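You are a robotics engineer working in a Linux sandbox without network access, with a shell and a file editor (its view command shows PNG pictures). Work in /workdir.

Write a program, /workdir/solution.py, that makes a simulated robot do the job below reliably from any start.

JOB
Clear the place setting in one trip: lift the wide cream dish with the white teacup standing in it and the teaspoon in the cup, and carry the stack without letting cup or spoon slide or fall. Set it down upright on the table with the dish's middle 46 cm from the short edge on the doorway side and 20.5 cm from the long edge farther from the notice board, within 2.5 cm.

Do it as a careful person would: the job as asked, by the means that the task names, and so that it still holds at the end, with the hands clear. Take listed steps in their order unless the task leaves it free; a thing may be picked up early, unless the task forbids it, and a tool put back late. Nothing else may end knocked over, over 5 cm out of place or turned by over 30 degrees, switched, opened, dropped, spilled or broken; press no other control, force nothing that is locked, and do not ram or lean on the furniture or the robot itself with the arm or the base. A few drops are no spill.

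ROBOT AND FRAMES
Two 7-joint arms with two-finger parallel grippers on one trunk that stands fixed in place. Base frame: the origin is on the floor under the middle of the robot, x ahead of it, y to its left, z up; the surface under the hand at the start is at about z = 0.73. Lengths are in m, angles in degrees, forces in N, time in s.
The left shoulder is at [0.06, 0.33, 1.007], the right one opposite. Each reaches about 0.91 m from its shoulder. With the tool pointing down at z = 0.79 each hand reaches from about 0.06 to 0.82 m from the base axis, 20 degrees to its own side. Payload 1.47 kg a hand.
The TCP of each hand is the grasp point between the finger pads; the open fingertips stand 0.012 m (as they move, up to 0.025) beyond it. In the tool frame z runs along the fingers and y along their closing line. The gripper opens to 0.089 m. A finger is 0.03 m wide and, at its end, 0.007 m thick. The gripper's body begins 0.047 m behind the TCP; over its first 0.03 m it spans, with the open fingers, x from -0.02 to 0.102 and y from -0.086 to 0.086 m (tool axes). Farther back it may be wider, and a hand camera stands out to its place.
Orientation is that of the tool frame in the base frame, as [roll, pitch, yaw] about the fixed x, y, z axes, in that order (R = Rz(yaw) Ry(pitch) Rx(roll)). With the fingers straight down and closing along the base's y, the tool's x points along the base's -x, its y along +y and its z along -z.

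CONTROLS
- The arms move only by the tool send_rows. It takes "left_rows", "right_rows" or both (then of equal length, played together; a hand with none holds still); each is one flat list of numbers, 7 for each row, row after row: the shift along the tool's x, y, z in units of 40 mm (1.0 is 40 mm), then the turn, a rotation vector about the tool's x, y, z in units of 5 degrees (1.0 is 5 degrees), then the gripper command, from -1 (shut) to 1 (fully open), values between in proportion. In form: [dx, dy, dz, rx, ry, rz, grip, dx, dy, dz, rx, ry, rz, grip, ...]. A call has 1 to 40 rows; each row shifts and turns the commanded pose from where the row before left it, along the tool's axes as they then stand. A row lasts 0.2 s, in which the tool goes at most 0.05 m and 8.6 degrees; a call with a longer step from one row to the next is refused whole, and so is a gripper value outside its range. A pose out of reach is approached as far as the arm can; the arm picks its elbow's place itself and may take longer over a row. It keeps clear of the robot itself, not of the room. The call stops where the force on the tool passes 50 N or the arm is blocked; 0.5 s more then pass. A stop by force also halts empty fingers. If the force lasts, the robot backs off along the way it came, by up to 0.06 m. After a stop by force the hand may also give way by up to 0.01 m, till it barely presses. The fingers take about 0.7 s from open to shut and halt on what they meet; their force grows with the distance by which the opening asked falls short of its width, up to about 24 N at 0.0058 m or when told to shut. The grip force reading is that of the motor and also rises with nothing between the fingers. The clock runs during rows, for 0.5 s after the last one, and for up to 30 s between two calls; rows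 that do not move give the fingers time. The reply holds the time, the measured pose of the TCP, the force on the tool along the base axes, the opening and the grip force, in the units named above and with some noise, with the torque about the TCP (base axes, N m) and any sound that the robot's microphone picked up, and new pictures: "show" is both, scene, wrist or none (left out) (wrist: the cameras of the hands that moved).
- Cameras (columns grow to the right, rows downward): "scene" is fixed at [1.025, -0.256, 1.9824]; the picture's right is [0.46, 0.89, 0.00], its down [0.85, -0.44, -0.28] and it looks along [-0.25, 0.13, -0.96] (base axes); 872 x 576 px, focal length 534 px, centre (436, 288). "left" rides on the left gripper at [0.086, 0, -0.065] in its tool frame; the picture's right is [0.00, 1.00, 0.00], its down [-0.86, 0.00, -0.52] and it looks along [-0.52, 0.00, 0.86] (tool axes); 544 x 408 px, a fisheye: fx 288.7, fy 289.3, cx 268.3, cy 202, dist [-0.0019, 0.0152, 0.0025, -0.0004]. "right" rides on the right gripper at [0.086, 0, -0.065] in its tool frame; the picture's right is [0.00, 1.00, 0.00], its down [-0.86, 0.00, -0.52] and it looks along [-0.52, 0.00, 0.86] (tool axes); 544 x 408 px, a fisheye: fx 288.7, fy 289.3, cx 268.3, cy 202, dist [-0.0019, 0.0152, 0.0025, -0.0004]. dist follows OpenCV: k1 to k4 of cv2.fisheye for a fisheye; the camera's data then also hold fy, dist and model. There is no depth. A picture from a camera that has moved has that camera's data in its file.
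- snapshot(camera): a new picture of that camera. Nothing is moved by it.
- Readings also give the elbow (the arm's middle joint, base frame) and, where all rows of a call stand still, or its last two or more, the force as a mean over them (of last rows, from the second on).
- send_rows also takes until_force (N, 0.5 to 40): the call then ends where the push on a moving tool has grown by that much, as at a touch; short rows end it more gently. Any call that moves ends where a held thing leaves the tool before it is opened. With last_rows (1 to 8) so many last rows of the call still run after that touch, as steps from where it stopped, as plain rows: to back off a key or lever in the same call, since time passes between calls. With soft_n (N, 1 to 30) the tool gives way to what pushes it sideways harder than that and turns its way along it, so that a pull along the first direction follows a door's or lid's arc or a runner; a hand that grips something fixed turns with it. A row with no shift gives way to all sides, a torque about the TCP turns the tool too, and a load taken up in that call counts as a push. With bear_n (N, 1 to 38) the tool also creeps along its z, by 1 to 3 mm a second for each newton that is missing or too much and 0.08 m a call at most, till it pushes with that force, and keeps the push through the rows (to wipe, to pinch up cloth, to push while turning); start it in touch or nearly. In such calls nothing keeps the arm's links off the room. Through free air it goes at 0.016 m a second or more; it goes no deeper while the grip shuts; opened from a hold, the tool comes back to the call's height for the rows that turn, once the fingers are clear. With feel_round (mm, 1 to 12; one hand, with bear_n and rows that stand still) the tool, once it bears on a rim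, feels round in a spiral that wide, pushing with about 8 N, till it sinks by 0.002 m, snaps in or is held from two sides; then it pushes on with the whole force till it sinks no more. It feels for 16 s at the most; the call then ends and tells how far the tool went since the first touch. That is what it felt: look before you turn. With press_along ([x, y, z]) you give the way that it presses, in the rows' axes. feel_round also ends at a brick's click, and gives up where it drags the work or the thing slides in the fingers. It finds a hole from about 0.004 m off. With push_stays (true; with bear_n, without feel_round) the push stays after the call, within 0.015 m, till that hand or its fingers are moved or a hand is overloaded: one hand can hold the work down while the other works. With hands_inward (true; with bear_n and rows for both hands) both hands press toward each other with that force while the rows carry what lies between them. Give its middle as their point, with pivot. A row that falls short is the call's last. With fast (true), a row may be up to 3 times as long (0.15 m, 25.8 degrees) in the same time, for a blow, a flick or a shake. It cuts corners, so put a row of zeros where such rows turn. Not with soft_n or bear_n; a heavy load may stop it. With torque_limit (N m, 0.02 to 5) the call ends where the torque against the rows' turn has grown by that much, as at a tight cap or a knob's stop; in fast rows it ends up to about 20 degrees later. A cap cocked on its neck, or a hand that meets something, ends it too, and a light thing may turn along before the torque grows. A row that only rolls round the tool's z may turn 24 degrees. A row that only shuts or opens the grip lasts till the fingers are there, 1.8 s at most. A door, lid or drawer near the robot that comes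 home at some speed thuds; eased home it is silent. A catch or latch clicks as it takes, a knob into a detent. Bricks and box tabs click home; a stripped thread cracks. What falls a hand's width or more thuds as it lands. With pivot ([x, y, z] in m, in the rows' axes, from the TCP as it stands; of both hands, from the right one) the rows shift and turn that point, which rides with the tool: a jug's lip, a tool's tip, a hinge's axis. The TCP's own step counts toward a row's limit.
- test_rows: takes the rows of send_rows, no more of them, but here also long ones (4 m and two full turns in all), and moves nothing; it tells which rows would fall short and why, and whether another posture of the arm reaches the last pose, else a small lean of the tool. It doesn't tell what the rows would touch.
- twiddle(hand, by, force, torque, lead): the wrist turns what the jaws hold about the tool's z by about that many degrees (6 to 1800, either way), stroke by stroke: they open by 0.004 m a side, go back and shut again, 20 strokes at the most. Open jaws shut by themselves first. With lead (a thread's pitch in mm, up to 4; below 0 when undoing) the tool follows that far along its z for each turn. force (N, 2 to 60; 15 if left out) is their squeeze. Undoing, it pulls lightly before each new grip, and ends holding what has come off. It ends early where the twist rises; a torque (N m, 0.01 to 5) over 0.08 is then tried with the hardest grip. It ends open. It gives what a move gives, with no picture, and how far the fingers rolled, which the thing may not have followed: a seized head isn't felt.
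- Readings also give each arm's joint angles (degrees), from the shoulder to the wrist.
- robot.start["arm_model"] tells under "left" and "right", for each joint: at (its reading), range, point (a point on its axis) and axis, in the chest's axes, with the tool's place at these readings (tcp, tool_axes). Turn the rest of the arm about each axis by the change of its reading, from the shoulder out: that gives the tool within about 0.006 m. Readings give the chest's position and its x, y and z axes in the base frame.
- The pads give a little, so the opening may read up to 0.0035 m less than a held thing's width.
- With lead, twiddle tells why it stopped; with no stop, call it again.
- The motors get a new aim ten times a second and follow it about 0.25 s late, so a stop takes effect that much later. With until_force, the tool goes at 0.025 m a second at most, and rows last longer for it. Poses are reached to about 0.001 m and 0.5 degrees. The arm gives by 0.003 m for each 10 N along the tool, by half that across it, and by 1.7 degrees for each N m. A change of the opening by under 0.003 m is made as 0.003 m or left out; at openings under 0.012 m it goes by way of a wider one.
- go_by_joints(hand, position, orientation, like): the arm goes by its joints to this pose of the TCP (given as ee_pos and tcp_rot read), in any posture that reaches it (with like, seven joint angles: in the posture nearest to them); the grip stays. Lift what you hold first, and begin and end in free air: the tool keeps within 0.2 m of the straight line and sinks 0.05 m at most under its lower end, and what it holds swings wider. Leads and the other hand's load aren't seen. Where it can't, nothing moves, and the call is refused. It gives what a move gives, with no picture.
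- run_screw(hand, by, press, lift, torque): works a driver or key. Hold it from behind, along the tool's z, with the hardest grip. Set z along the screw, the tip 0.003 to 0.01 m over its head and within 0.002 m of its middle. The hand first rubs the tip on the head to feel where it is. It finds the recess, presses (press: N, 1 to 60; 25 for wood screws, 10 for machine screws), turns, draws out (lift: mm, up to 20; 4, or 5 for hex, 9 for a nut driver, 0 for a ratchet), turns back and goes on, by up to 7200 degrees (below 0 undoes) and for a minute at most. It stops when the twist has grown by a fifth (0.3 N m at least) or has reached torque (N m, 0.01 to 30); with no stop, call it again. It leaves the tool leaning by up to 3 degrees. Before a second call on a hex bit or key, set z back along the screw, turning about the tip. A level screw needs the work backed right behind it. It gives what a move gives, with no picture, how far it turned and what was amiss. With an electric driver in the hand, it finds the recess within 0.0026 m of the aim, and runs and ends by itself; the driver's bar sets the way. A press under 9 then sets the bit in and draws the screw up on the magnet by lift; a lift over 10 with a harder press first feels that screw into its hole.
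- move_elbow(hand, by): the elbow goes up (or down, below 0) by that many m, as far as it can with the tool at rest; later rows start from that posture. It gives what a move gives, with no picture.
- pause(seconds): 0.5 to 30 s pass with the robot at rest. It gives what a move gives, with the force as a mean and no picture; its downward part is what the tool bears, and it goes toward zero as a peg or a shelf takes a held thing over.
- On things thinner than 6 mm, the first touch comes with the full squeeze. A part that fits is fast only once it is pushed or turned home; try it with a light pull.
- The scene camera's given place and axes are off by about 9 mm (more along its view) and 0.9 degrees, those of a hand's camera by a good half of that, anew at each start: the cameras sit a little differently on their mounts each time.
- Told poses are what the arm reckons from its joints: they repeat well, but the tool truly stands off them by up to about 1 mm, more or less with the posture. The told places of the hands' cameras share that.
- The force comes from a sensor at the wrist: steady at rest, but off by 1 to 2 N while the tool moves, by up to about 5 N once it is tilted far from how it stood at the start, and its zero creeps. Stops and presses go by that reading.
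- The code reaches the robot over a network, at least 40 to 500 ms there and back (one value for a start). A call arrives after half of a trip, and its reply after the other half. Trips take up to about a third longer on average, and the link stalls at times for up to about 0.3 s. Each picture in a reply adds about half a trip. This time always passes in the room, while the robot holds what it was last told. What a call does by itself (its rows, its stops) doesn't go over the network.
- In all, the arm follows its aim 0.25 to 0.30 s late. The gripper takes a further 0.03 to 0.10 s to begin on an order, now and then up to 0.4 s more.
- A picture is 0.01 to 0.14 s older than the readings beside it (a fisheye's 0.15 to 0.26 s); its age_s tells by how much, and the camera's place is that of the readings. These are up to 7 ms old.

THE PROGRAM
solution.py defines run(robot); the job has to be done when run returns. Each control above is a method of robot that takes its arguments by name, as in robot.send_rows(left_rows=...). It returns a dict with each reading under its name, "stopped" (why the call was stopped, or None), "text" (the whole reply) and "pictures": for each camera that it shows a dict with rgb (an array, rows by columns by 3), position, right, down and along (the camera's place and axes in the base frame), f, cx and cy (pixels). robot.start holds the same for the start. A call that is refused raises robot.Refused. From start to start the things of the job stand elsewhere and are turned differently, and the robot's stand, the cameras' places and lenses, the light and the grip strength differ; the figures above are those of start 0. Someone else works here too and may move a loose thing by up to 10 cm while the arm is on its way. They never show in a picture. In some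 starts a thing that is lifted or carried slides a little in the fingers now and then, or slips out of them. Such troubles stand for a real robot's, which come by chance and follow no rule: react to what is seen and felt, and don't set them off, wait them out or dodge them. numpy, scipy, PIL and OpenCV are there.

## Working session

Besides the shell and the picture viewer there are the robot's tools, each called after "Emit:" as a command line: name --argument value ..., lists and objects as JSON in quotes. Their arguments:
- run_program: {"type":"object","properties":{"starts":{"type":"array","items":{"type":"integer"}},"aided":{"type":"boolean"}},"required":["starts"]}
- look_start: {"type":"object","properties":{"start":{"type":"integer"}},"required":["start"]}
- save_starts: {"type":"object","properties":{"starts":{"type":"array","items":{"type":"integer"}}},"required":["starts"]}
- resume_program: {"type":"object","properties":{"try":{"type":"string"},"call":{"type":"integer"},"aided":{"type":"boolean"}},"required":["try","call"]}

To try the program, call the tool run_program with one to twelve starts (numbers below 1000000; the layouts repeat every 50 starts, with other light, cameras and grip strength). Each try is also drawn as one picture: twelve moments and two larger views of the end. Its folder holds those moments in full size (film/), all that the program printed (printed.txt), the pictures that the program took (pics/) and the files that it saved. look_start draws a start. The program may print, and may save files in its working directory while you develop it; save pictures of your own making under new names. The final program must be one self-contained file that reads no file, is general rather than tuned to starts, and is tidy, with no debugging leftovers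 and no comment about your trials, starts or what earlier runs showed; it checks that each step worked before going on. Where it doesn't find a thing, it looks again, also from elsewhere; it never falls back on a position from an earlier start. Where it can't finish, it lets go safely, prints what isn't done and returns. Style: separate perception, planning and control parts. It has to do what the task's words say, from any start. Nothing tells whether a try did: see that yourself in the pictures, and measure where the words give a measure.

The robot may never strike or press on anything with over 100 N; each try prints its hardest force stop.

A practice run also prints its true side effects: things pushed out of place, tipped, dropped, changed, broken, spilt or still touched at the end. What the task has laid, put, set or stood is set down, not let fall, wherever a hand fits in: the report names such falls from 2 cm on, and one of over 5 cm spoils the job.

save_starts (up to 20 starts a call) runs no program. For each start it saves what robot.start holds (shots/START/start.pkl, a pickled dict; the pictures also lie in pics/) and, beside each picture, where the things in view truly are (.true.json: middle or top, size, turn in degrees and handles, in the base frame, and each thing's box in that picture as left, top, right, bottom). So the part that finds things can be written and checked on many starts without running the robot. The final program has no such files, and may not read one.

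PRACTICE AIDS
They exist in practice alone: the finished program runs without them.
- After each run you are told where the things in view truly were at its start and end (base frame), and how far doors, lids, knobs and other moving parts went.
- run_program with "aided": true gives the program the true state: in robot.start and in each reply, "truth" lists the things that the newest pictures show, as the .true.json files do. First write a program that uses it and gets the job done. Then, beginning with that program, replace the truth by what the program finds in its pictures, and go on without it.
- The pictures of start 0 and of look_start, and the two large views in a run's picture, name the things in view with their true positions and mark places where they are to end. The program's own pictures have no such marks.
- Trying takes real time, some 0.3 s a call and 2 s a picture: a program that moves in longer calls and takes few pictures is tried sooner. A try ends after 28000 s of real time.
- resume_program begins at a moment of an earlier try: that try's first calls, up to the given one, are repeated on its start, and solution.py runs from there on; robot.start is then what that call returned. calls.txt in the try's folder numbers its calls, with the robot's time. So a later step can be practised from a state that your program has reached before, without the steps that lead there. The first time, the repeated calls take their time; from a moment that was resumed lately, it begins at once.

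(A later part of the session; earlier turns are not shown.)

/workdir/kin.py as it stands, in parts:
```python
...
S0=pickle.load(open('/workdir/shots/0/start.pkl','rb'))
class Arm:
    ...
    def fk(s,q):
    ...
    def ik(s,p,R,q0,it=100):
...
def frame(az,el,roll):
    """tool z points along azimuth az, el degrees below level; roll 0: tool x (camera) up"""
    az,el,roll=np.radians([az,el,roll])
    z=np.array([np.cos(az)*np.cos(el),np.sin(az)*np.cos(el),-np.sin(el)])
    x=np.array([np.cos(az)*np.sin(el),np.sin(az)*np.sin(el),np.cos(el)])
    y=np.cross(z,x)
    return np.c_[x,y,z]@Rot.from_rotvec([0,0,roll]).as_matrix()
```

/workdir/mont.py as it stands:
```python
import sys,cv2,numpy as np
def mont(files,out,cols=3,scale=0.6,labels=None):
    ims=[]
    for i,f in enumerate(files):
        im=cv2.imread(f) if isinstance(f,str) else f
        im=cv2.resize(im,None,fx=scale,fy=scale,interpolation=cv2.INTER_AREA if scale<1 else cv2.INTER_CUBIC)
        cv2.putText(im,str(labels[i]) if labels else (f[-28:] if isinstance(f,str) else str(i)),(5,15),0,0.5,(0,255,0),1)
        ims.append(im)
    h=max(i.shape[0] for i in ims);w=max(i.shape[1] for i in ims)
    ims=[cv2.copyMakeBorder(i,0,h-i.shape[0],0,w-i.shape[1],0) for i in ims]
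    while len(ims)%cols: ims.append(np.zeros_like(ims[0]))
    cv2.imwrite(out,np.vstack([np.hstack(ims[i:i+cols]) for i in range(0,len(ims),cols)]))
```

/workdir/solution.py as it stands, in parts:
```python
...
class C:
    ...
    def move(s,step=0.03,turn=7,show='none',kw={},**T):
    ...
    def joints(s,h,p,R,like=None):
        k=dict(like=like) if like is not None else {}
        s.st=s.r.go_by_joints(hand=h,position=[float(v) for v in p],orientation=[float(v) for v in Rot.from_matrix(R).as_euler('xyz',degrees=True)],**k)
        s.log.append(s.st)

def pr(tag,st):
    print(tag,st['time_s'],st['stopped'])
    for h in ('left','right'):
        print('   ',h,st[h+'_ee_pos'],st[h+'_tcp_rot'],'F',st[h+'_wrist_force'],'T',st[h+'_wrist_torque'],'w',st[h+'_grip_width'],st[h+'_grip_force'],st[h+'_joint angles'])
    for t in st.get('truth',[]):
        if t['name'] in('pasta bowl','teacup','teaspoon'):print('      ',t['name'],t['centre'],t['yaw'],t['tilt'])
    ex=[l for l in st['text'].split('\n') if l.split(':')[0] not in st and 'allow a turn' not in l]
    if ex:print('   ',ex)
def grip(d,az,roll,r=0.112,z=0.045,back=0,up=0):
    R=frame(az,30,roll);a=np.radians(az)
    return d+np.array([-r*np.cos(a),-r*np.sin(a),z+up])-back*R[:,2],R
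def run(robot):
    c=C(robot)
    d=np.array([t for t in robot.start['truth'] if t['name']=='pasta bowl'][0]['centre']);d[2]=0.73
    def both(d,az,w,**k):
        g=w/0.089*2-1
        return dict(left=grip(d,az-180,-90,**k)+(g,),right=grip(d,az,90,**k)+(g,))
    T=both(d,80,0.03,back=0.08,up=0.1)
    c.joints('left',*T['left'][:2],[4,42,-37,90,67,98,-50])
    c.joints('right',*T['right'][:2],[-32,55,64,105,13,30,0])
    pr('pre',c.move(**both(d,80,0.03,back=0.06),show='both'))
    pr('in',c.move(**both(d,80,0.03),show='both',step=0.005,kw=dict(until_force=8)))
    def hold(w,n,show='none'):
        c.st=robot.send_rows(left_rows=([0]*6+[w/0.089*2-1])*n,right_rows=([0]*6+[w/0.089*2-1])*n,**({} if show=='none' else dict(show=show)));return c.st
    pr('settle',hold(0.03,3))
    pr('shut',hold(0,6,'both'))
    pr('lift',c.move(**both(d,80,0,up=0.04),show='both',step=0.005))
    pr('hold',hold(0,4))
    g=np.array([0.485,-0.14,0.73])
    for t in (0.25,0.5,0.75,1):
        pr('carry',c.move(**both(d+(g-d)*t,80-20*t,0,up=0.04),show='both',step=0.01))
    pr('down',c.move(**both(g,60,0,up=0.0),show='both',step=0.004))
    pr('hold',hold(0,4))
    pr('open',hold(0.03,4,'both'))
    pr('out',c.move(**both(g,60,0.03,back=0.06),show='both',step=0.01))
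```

View /workdir/runs/005_start0/film.png

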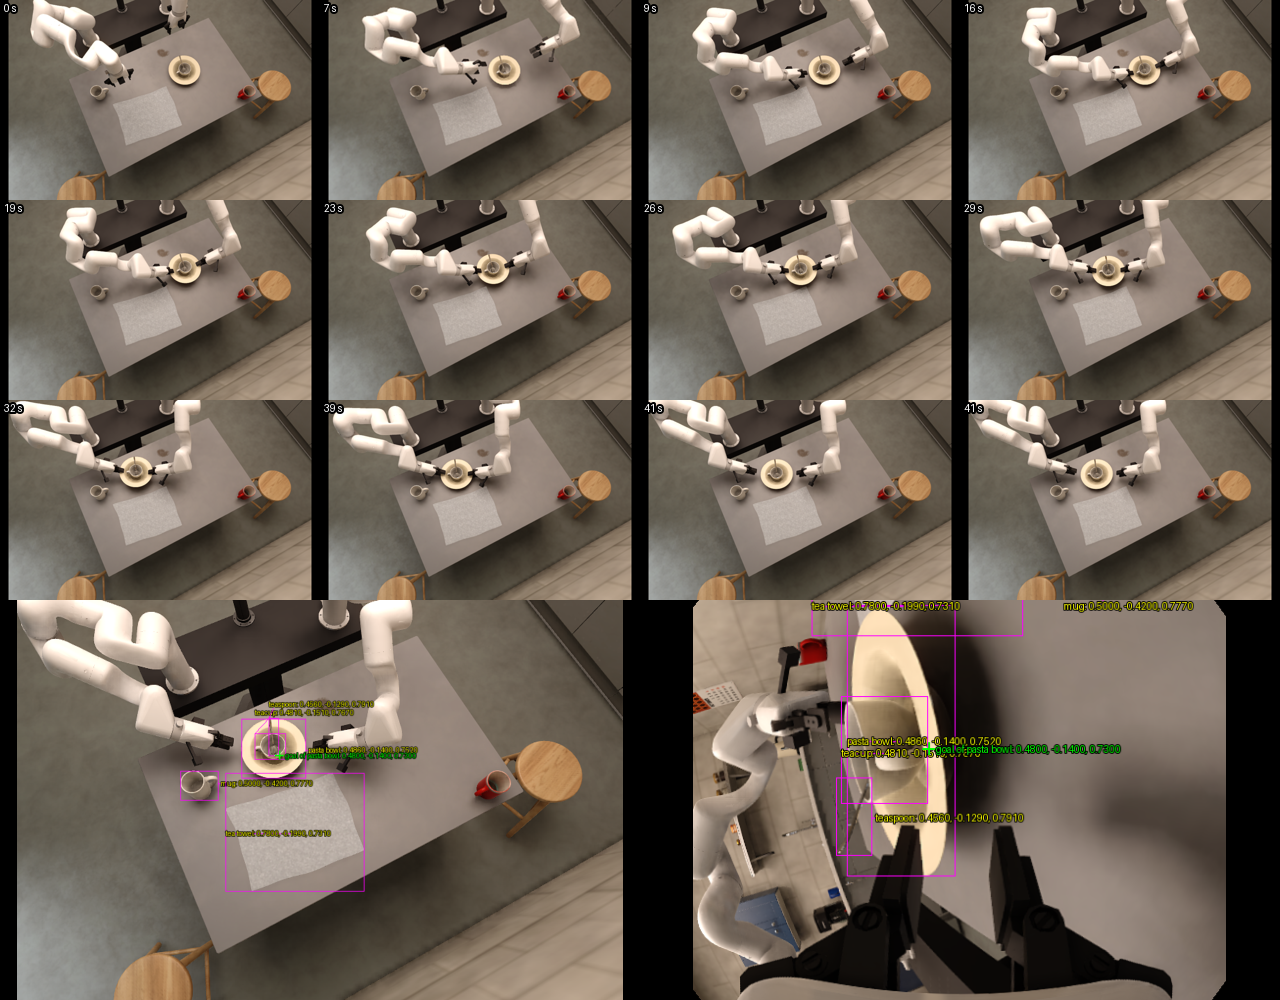

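View /workdir/v/a.png

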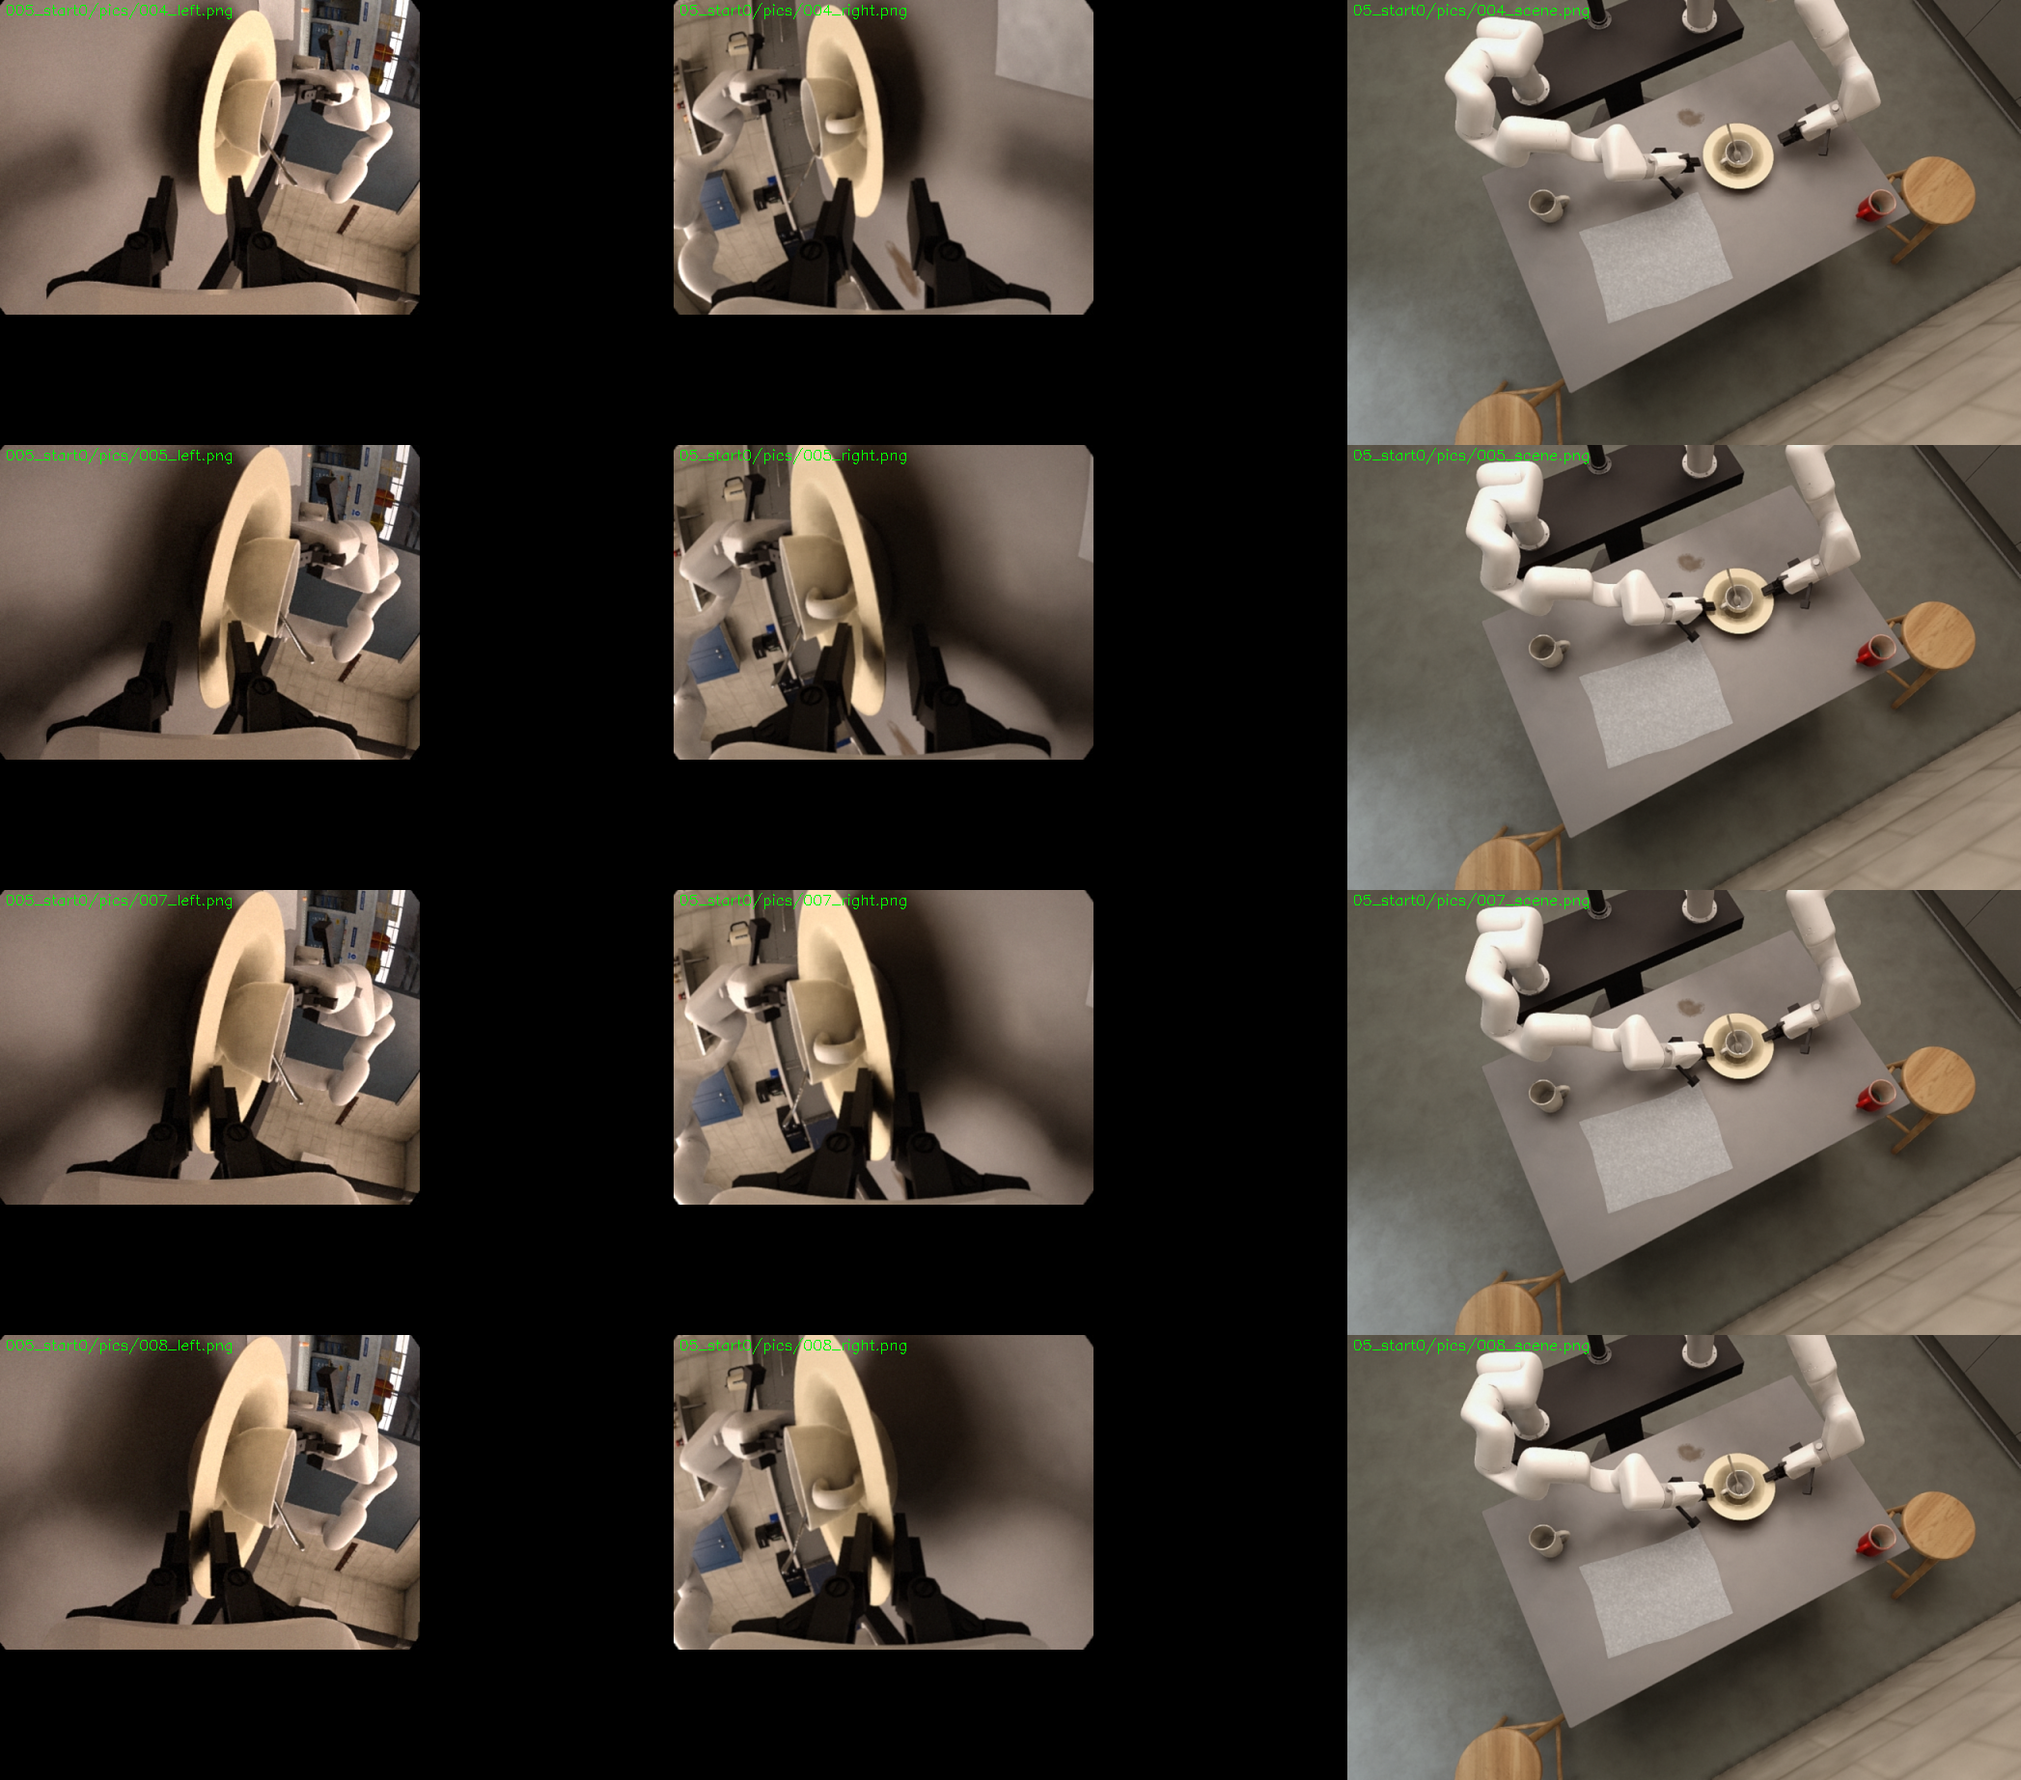

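```bash
cd /workdir; python3 - <<'E'
s=open('/workdir/solution.py').read()
s=s[:s.index('def run')].replace('z=0.045','z=0.0485')
open('/workdir/lib1.py','w').write(s)
s+='''def run(robot):
    c=C(robot)
    d=np.array([t for t in robot.start['truth'] if t['name']=='pasta bowl'][0]['centre']);d[2]=0.73
    def both(d,az,w,**k):
        g=w/0.089*2-1
        return dict(left=grip(d,az-180,-90,**k)+(g,),right=grip(d,az,90,**k)+(g,))
    T=both(d,80,0.03,back=0.08,up=0.1)
    c.joints('left',*T['left'][:2],[4,42,-37,90,67,98,-50])
    c.joints('right',*T['right'][:2],[-32,55,64,105,13,30,0])
    c.move(**both(d,80,0.03,back=0.06))
    pr('in',c.move(**both(d,80,0.03),step=0.005,kw=dict(until_force=8)))
    def hold(w,n,show='none'):
        c.st=robot.send_rows(left_rows=([0]*6+[w/0.089*2-1])*n,right_rows=([0]*6+[w/0.089*2-1])*n,**({} if show=='none' else dict(show=show)));return c.st
    for w in (0.022,0.0185,0.015,0.0115,0.008,0.004,0):
        pr('shut %s'%w,hold(w,2,'wrist'))
    pr('lift',c.move(**both(d,80,0,up=0.01),show='wrist',step=0.002))
    pr('lift',c.move(**both(d,80,0,up=0.04),show='wrist',step=0.004))
    g=np.array([0.485,-0.14,0.73])
    for t in (0.5,1):
        pr('carry',c.move(**both(d+(g-d)*t,80-20*t,0,up=0.04),show='wrist',step=0.006))
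    pr('down',c.move(**both(g,60,0,up=0.0),show='wrist',step=0.002))
    pr('open',hold(0.03,4,'both'))
'''
open('/workdir/solution.py','w').write(s)
E
```

```text
(no output)
```

Emit:
run_program --starts '[0]' --aided true

```text
start 0: the program ran to its end; ended at 47 s after 17 calls; force stops 0; side effects: none; picture: runs/006_start0/film.png
truly, at the start (base frame, m): pasta bowl middle [0.612, 0.18, 0.752], turned -90.0 degrees; canteen table top top [0.655, 0.0, 0.73], turned -90.0 degrees; teaspoon middle [0.574, 0.18, 0.795], turned 0.0 degrees; mug middle [0.5, -0.42, 0.777], turned 82.0 degrees; teacup middle [0.612, 0.168, 0.767], turned -90.0 degrees; tea towel middle [0.78, -0.199, 0.731], its own corners [[0.601, -0.386, 0.731], [0.901, -0.421, 0.731], [0.951, -0.021, 0.731], [0.652, 0.013, 0.731]], 100% lying open
truly, at the end (base frame, m): pasta bowl middle [0.485, -0.14, 0.752], turned -110.0 degrees; canteen table top top [0.655, 0.0, 0.73], turned -90.0 degrees; teacup middle [0.481, -0.151, 0.767], turned -110.0 degrees; teaspoon middle [0.45, -0.127, 0.794], turned -20.0 degrees; mug middle [0.5, -0.42, 0.777], turned 82.0 degrees; tea towel middle [0.78, -0.199, 0.731], its own corners [[0.601, -0.386, 0.731], [0.901, -0.421, 0.731], [0.951, -0.021, 0.731], [0.652, 0.013, 0.731]], 100% lying open
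4, 108.2, 18.5, 2.4, -8.3]
       pasta bowl [0.613, 0.18, 0.76] -90.0 0
       teacup [0.613, 0.167, 0.775] -90.0 0
       teaspoon [0.575, 0.18, 0.802] 0.0 48
lift 25.7 None
    left [0.6319, 0.2903, 0.8197] [121.0, -0.1, -10.2] F [0.8, 0.4, -5.4] T [-0.71, -0.01, 0.56] w 0.0101 20.4 [-7.0, 51.2, -12.3, 78.7, 58.5, 92.3, -48.9]
    right [0.5928, 0.0701, 0.8191] [-120.7, 0.0, -10.0] F [-1.5, 0.3, -3.5] T [0.5, -0.02, -0.12] w 0.0104 19.5 [-23.8, 65.5, 64.0, 109.6, 20.0, 4.2, -5.1]
       pasta bowl [0.612, 0.18, 0.792] -90.0 0
       teacup [0.612, 0.168, 0.806] -90.0 0
       teaspoon [0.575, 0.18, 0.834] 0.0 48
carry 32.8 None
    left [0.586, 0.1247, 0.8181] [120.1, 0.1, -19.9] F [-1.5, -0.6, -4.6] T [-0.64, -0.05, -0.18] w 0.0095 20.6 [6.6, 45.2, -7.0, 89.7, 60.1, 83.7, -48.6]
    right [0.51, -0.0859, 0.8191] [-120.3, -0.3, -19.9] F [1.3, 1.2, -3.4] T [0.51, 0.07, 0.02] w 0.0101 18.0 [-59.7, 66.0, 74.6, 144.0, 18.4, -9.3, -10.9]
       pasta bowl [0.548, 0.019, 0.791] -100.0 0
       teacup [0.546, 0.007, 0.806] -100.0 0
       teaspoon [0.511, 0.026, 0.833] -10.0 48
carry 39.4 None
    left [0.5408, -0.0427, 0.8188] [119.9, 0.0, -30.0] F [-2.2, -0.6, -4.8] T [-0.69, 0.14, -0.14] w 0.0092 19.6 [19.5, 48.2, -0.7, 84.6, 61.1, 77.7, -42.6]
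    right [0.4286, -0.2365, 0.8181] [-120.0, -0.3, -30.1] F [1.8, 1.3, -3.5] T [0.42, -0.04, -0.04] w 0.0101 18.3 [-101.9, 62.5, 78.3, 165.7, 13.3, -2.1, -16.5]
       pasta bowl [0.485, -0.14, 0.791] -110.0 0
       teacup [0.481, -0.151, 0.806] -110.0 0
       teaspoon [0.45, -0.127, 0.833] -19.0 48
down 44.5 None
    left [0.5408, -0.0426, 0.7801] [119.8, 0.1, -29.9] F [-3.3, -0.1, 0.7] T [-0.56, 0.22, -0.08] w 0.0092 19.6 [19.1, 52.9, 0.0, 83.1, 61.5, 75.8, -45.1]
    right [0.4285, -0.237, 0.7798] [-119.7, -0.1, -30.1] F [1.0, 1.3, 0.3] T [0.42, -0.15, -0.04] w 0.0095 18.2 [-96.8, 67.5, 68.8, 163.1, 10.9, -5.3, -22.0]
       pasta bowl [0.485, -0.14, 0.752] -110.0 0
       teacup [0.481, -0.151, 0.767] -110.0 0
       teaspoon [0.45, -0.127, 0.794] -20.0 48
open 46.8 None
    left [0.5408, -0.0424, 0.7802] [119.9, 0.1, -29.8] F [0.0, 0.4, -1.8] T [-0.23, 0.11, 0.07] w 0.03 0.0 [19.1, 52.7, 0.1, 83.3, 61.5, 75.6, -45.2]
    right [0.4288, -0.237, 0.7799] [-119.8, -0.1, -30.0] F [0.0, 0.2, 0.0] T [-0.02, 0.0, -0.02] w 0.0305 0.0 [-96.7, 67.4, 68.9, 163.1, 10.9, -5.2, -21.9]
       pasta bowl [0.485, -0.14, 0.752] -110.0 0
       teacup [0.481, -0.151, 0.767] -110.0 0
       teaspoon [0.45, -0.127, 0.794] -20.0 48
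```

Emit:
look_start --start 14

```text
time_s: 0.0
left_ee_pos: [0.4546, 0.3028, 1.033]
left_tcp_rot: [-180.0, 0.0, 180.0]
left_wrist_force: [0.0, 0.0, 0.0]
left_wrist_torque: [0.0, 0.0, 0.0]
left_grip_width: 0.0888
left_grip_force: 0.0
left_joint angles: [71.6, -31.8, -54.1, 121.3, -25.7, 79.7, -153.2]
left_elbow: [0.06, 0.465, 1.2719]
right_ee_pos: [0.4495, -0.1098, 0.9926]
right_tcp_rot: [-180.0, -0.1, -180.0]
right_wrist_force: [0.0, 0.0, 0.0]
right_wrist_torque: [0.0, 0.0, 0.0]
right_grip_width: 0.0888
right_grip_force: 0.1
right_joint angles: [27.8, -5.1, 1.7, 118.3, 0.2, 66.8, -150.6]
right_elbow: [0.0829, -0.3161, 1.3028]
chest position: [-0.0, -0.0001, 1.0069]
chest axes: [[1.0, 0.0, 0.0], [0.0, 1.0, 0.0], [0.0, 0.0, 1.0]]
pictures: runs/007_start14/pics/000_scene.png, runs/007_start14/pics/000_right.png, runs/007_start14/pics/000_left.png
```

```bash
cd /workdir; grep -v -e teacup runs/006_start0/printed.txt | cut -c1-135 | head -45; python3 -c "
from mont import mont
mont([f'shots/{i}/pics/000_{h}.png' for i in range(1,13) for h in ('right','left')],'v/a.png',cols=6,scale=0.6,labels=[i for i in range(1,13) for h in 'rl'])"
```

```text
in 11.8 None
    left [0.6312, 0.2906, 0.7788] [119.6, 0.2, -9.7] F [-1.3, 0.6, -1.1] T [-0.18, -0.07, 0.22] w 0.03 0.0 [-7.7, 56.6, -11.8, 76.8, 60
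    right [0.5924, 0.0695, 0.7784] [-120.1, 0.1, -9.9] F [0.2, 0.1, 0.0] T [-0.02, 0.01, 0.01] w 0.03 0.2 [-23.2, 72.1, 62.8, 107.7, 18
       pasta bowl [0.612, 0.18, 0.752] -90.0 0
       teaspoon [0.574, 0.18, 0.795] 0.0 48
shut 0.022 13.1 None
    left [0.6314, 0.2906, 0.7791] [119.6, -0.1, -9.7] F [-1.0, 0.4, -1.1] T [-0.17, -0.05, 0.18] w 0.0221 0.0 [-7.7, 56.5, -11.8, 76.8,
    right [0.5925, 0.0693, 0.7784] [-120.1, 0.1, -9.9] F [0.0, 0.0, -0.1] T [0.0, 0.0, -0.01] w 0.0221 0.0 [-23.3, 72.1, 62.8, 107.7, 1
       pasta bowl [0.612, 0.18, 0.752] -90.0 0
       teaspoon [0.574, 0.18, 0.795] 0.0 48
shut 0.0185 14.4 None
    left [0.6314, 0.2907, 0.779] [119.6, -0.1, -9.7] F [-1.2, 0.3, -1.0] T [-0.14, -0.07, 0.19] w 0.0188 0.1 [-7.7, 56.5, -11.8, 76.8, 
    right [0.5925, 0.0693, 0.7785] [-120.1, 0.1, -9.9] F [0.0, 0.0, 0.0] T [-0.01, -0.01, -0.01] w 0.0188 0.0 [-23.3, 72.1, 62.8, 107.7
       pasta bowl [0.612, 0.18, 0.752] -90.0 0
       teaspoon [0.574, 0.18, 0.795] 0.0 48
shut 0.015 15.7 None
    left [0.6314, 0.2906, 0.7791] [119.6, -0.1, -9.7] F [-1.3, 0.4, -1.1] T [-0.16, -0.08, 0.21] w 0.0148 0.0 [-7.7, 56.5, -11.8, 76.8,
    right [0.5925, 0.0693, 0.7785] [-120.1, 0.1, -9.9] F [0.1, 0.0, -0.1] T [0.0, 0.01, 0.0] w 0.0148 0.0 [-23.3, 72.1, 62.8, 107.7, 18
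       pasta bowl [0.612, 0.18, 0.752] -90.0 0
       teaspoon [0.574, 0.18, 0.795] 0.0 48
shut 0.0115 16.9 None
    left [0.6314, 0.2906, 0.7791] [119.6, -0.1, -9.7] F [-1.2, 0.2, -0.8] T [-0.16, -0.07, 0.2] w 0.0109 0.0 [-7.7, 56.5, -11.8, 76.8, 
    right [0.5925, 0.0696, 0.7789] [-120.1, 0.1, -9.9] F [0.3, 0.8, 1.2] T [0.01, -0.02, 0.02] w 0.012 0.6 [-23.3, 72.2, 62.9, 107.7, 1
       pasta bowl [0.612, 0.18, 0.752] -90.0 0
       teaspoon [0.575, 0.18, 0.794] 0.0 48
shut 0.008 18.8 None
    left [0.6313, 0.2904, 0.7797] [119.2, -0.1, -9.7] F [-1.0, 0.5, 1.3] T [-0.6, 0.1, 0.2] w 0.0092 19.9 [-7.9, 56.6, -11.6, 76.8, 60.
    right [0.5926, 0.07, 0.7795] [-119.3, 0.1, -10.0] F [-1.7, 0.7, 2.6] T [0.44, 0.05, -0.01] w 0.0095 17.8 [-23.8, 73.2, 63.6, 107.8,
       pasta bowl [0.612, 0.18, 0.752] -90.0 0
       teaspoon [0.575, 0.18, 0.794] 0.0 48
shut 0.004 20.1 None
    left [0.6312, 0.2904, 0.7797] [119.2, -0.1, -9.7] F [-1.0, 0.4, 1.6] T [-0.58, 0.09, 0.25] w 0.0092 19.7 [-7.9, 56.6, -11.6, 76.8, 
    right [0.5926, 0.07, 0.7795] [-119.3, 0.0, -10.0] F [-1.4, 0.8, 2.6] T [0.43, 0.05, 0.0] w 0.0095 17.6 [-23.8, 73.2, 63.5, 107.8, 1
       pasta bowl [0.612, 0.18, 0.752] -90.0 0
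       teaspoon [0.575, 0.18, 0.794] 0.0 48
shut 0 21.3 None
    left [0.6312, 0.2904, 0.7797] [119.2, -0.1, -9.7] F [-1.3, 0.4, 1.5] T [-0.6, 0.08, 0.27] w 0.0092 20.1 [-7.9, 56.6, -11.6, 76.9, 6
    right [0.5927, 0.07, 0.7795] [-119.2, 0.0, -10.0] F [-1.2, 0.7, 2.5] T [0.45, 0.06, 0.03] w 0.0095 17.9 [-23.8, 73.2, 63.5, 107.7, 
       pasta bowl [0.612, 0.18, 0.752] -90.0 0
       teaspoon [0.575, 0.18, 0.794] 0.0 48
lift 23.2 None
    left [0.6323, 0.2898, 0.7871] [119.5, -0.1, -9.9] F [-0.3, 0.0, -4.4] T [-0.67, -0.04, 0.33] w 0.0092 20.4 [-7.7, 55.7, -11.7, 76.9
    right [0.5929, 0.0698, 0.7872] [-119.9, 0.0, -10.2] F [-0.5, 0.4, -3.6] T [0.49, 0.01, -0.06] w 0.0101 18.9 [-23.6, 71.2, 63.4, 108
       pasta bowl [0.613, 0.18, 0.76] -90.0 0
       teaspoon [0.575, 0.18, 0.802] 0.0 48
```

View /workdir/runs/007_start14/pics/000_scene.png

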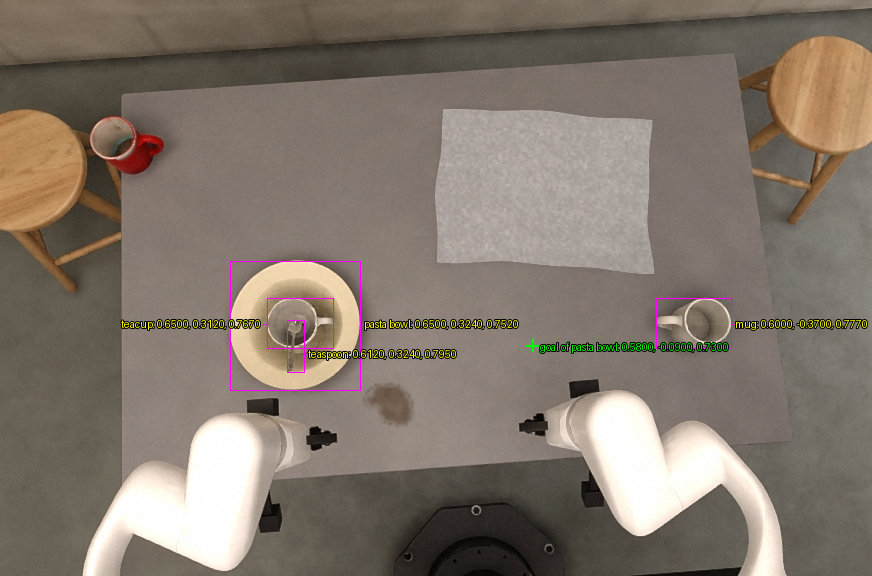

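View /workdir/v/a.png

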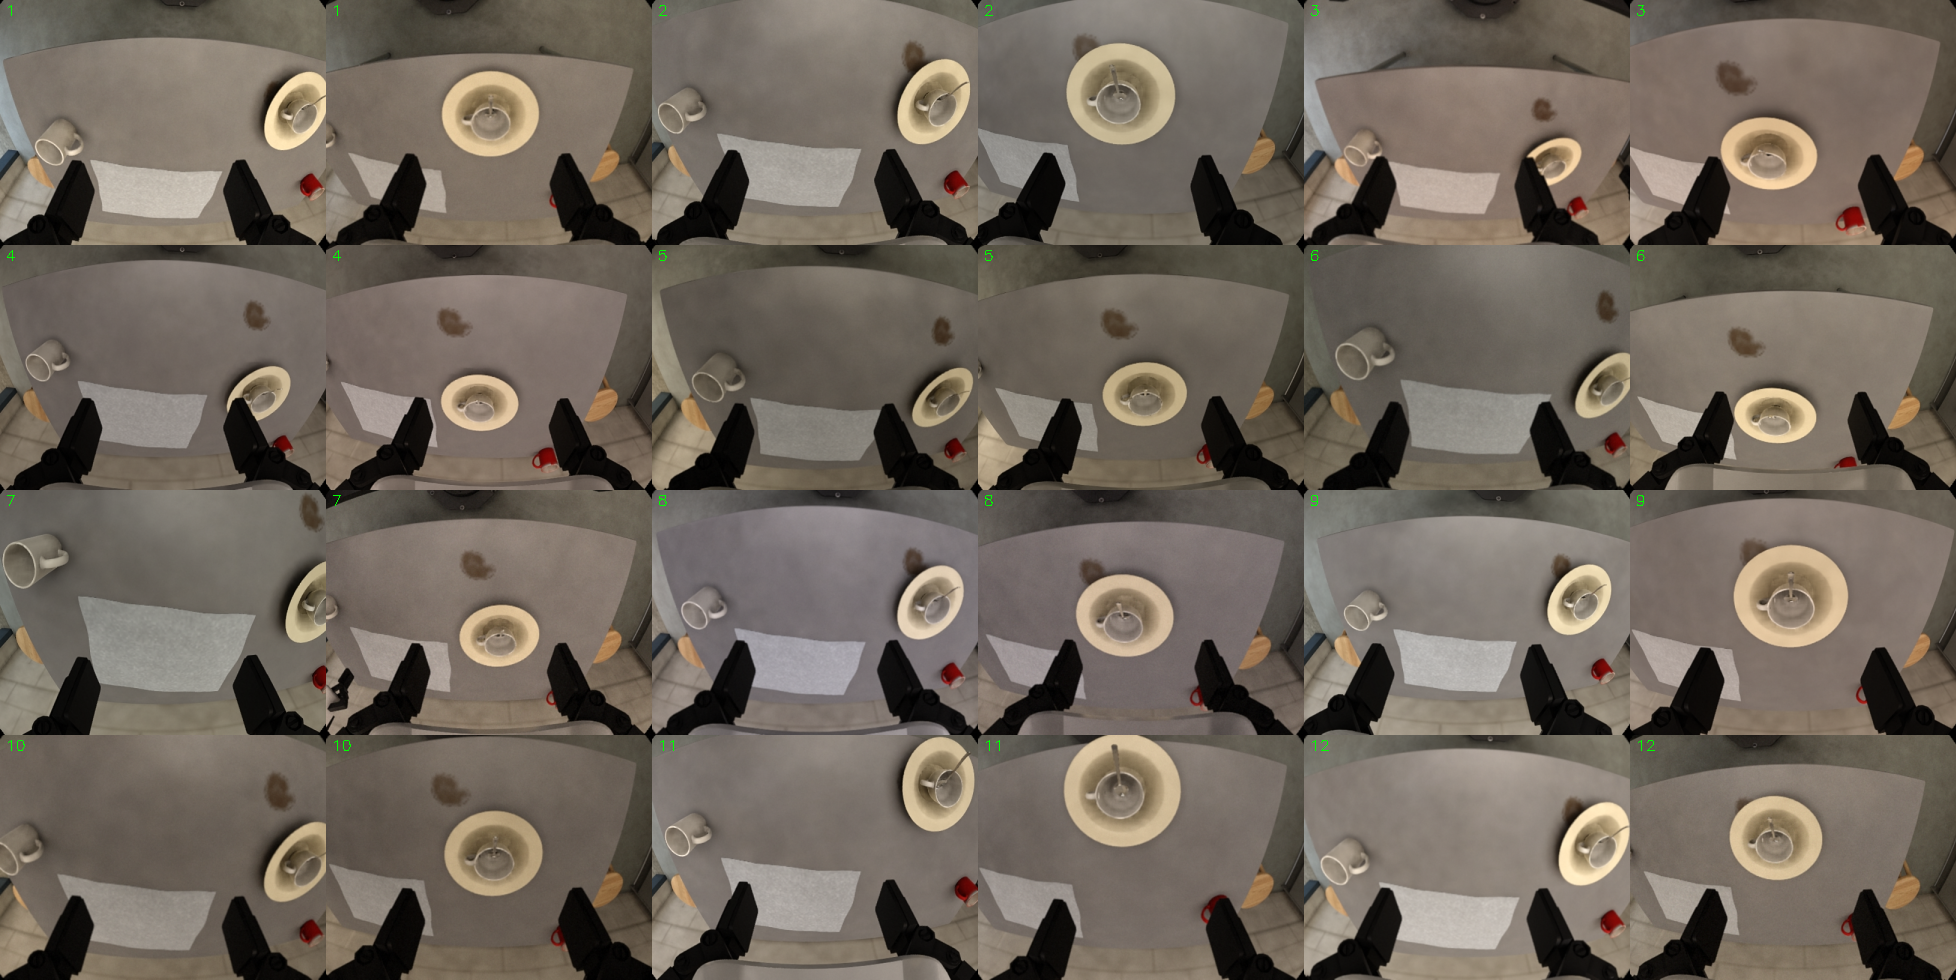

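```bash
cd /workdir; cat > t1.py <<'E'
from kin import *
np.set_printoptions(precision=1,suppress=True)
def grip(d,az,roll,r=0.112,z=0.0485,back=0,up=0):
    R=frame(az,30,roll);a=np.radians(az)
    return d+np.array([-r*np.cos(a),-r*np.sin(a),z+up])-back*R[:,2],R
d=np.array([0.612,0.18,0.73]);g=np.array([0.485,-0.14,0.73])
for h,q,off,roll,fin in (('left',[-7.0, 51.2, -12.3, 78.7, 58.5, 92.3, -48.9],-180,-90,[19.5, 48.2, -0.7, 84.6, 61.1, 77.7, -42.6]),('right',[-23.8, 65.5, 64.0, 109.6, 20.0, 4.2, -5.1],0,90,[-101.9, 62.5, 78.3, 165.7, 13.3, -2.1, -16.5])):
  for n in (5,40):
    a=Arm(S0,h);Q=np.radians(q)
    for t in np.linspace(0,1,n):
        Q,e=a.ik(*grip(d+(g-d)*t,80-20*t+off,roll,up=0.04),Q)
    print(h,n,np.degrees(Q),fin,(a.fk(Q)[2][[3,4]]*100))
E
python3 t1.py; grep -h "elbow" runs/002_start0/printed.txt | head -3
python3 - <<'E'
s=open('/workdir/lib1.py').read()
s+='''def run(robot):
    c=C(robot)
    def dish(st): 
        return {t['name']+str(i):t['centre'] for i,t in enumerate(st.get('truth',[])) if t['name'] in ('pasta bowl',)}
    d=np.array([t for t in robot.start['truth'] if t['name']=='pasta bowl'][0]['centre']);d[2]=0.73
    D=frame(180,90,0);first=d.copy();out=[]
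    def tell(tag):
        t=[t for t in c.st.get('truth',[]) if t['name']=='pasta bowl']
        if t and np.linalg.norm(np.array(t[0]['centre'][:2])-first[:2])>0.002: out.append((tag,c.st['time_s'],t[0]['centre']))
    P=np.array(robot.start['left_ee_pos'])
    c.move(left=(P+[0,0,0.02],D,1),show='wrist');tell('a')
    c.move(left=(d+[-0.1,0.05,0.3],D,1),show='wrist');tell('b')
    c.move(left=(d+[-0.05,0.05,0.18],D,1),show='wrist');tell('c')
    c.move(left=(d+[0.02,0.11,0.11],D,1),show='wrist',kw=dict(until_force=3));tell('d')
    c.move(left=(d+[0.02,0.11,0.075],D,1),show='wrist',kw=dict(until_force=3));tell('e')
    print('RES',first,out)
'''
open('/workdir/solution.py','w').write(s)
E
```

```text
left 5 [ 19.6  48.2  -0.7  84.7  61.1  77.5 -42.7] [19.5, 48.2, -0.7, 84.6, 61.1, 77.7, -42.6] [[ 29.9  24.6 116.3]
 [ 58.6  14.8  98.7]]
left 40 [ 19.4  48.1  -0.5  84.8  61.   77.4 -42.7] [19.5, 48.2, -0.7, 84.6, 61.1, 77.7, -42.6] [[ 29.9  24.6 116.3]
 [ 58.6  14.8  98.7]]
right 5 [-102.    62.2   79.3  165.3   16.5   -1.3  -18.5] [-101.9, 62.5, 78.3, 165.7, 13.3, -2.1, -16.5] [[  5.6 -59.9 113.5]
 [ 26.6 -37.6  96.3]]
right 40 [-102.    62.2   79.   165.4   15.4   -1.3  -17.7] [-101.9, 62.5, 78.3, 165.7, 13.3, -2.1, -16.5] [[  5.6 -59.9 113.5]
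 [ 26.5 -37.6  96.2]]
left_elbow: [0.2648, 0.5332, 0.9341]
right_elbow: [0.324, -0.4651, 1.0331]
left_elbow: [0.2649, 0.534, 0.9361]
```

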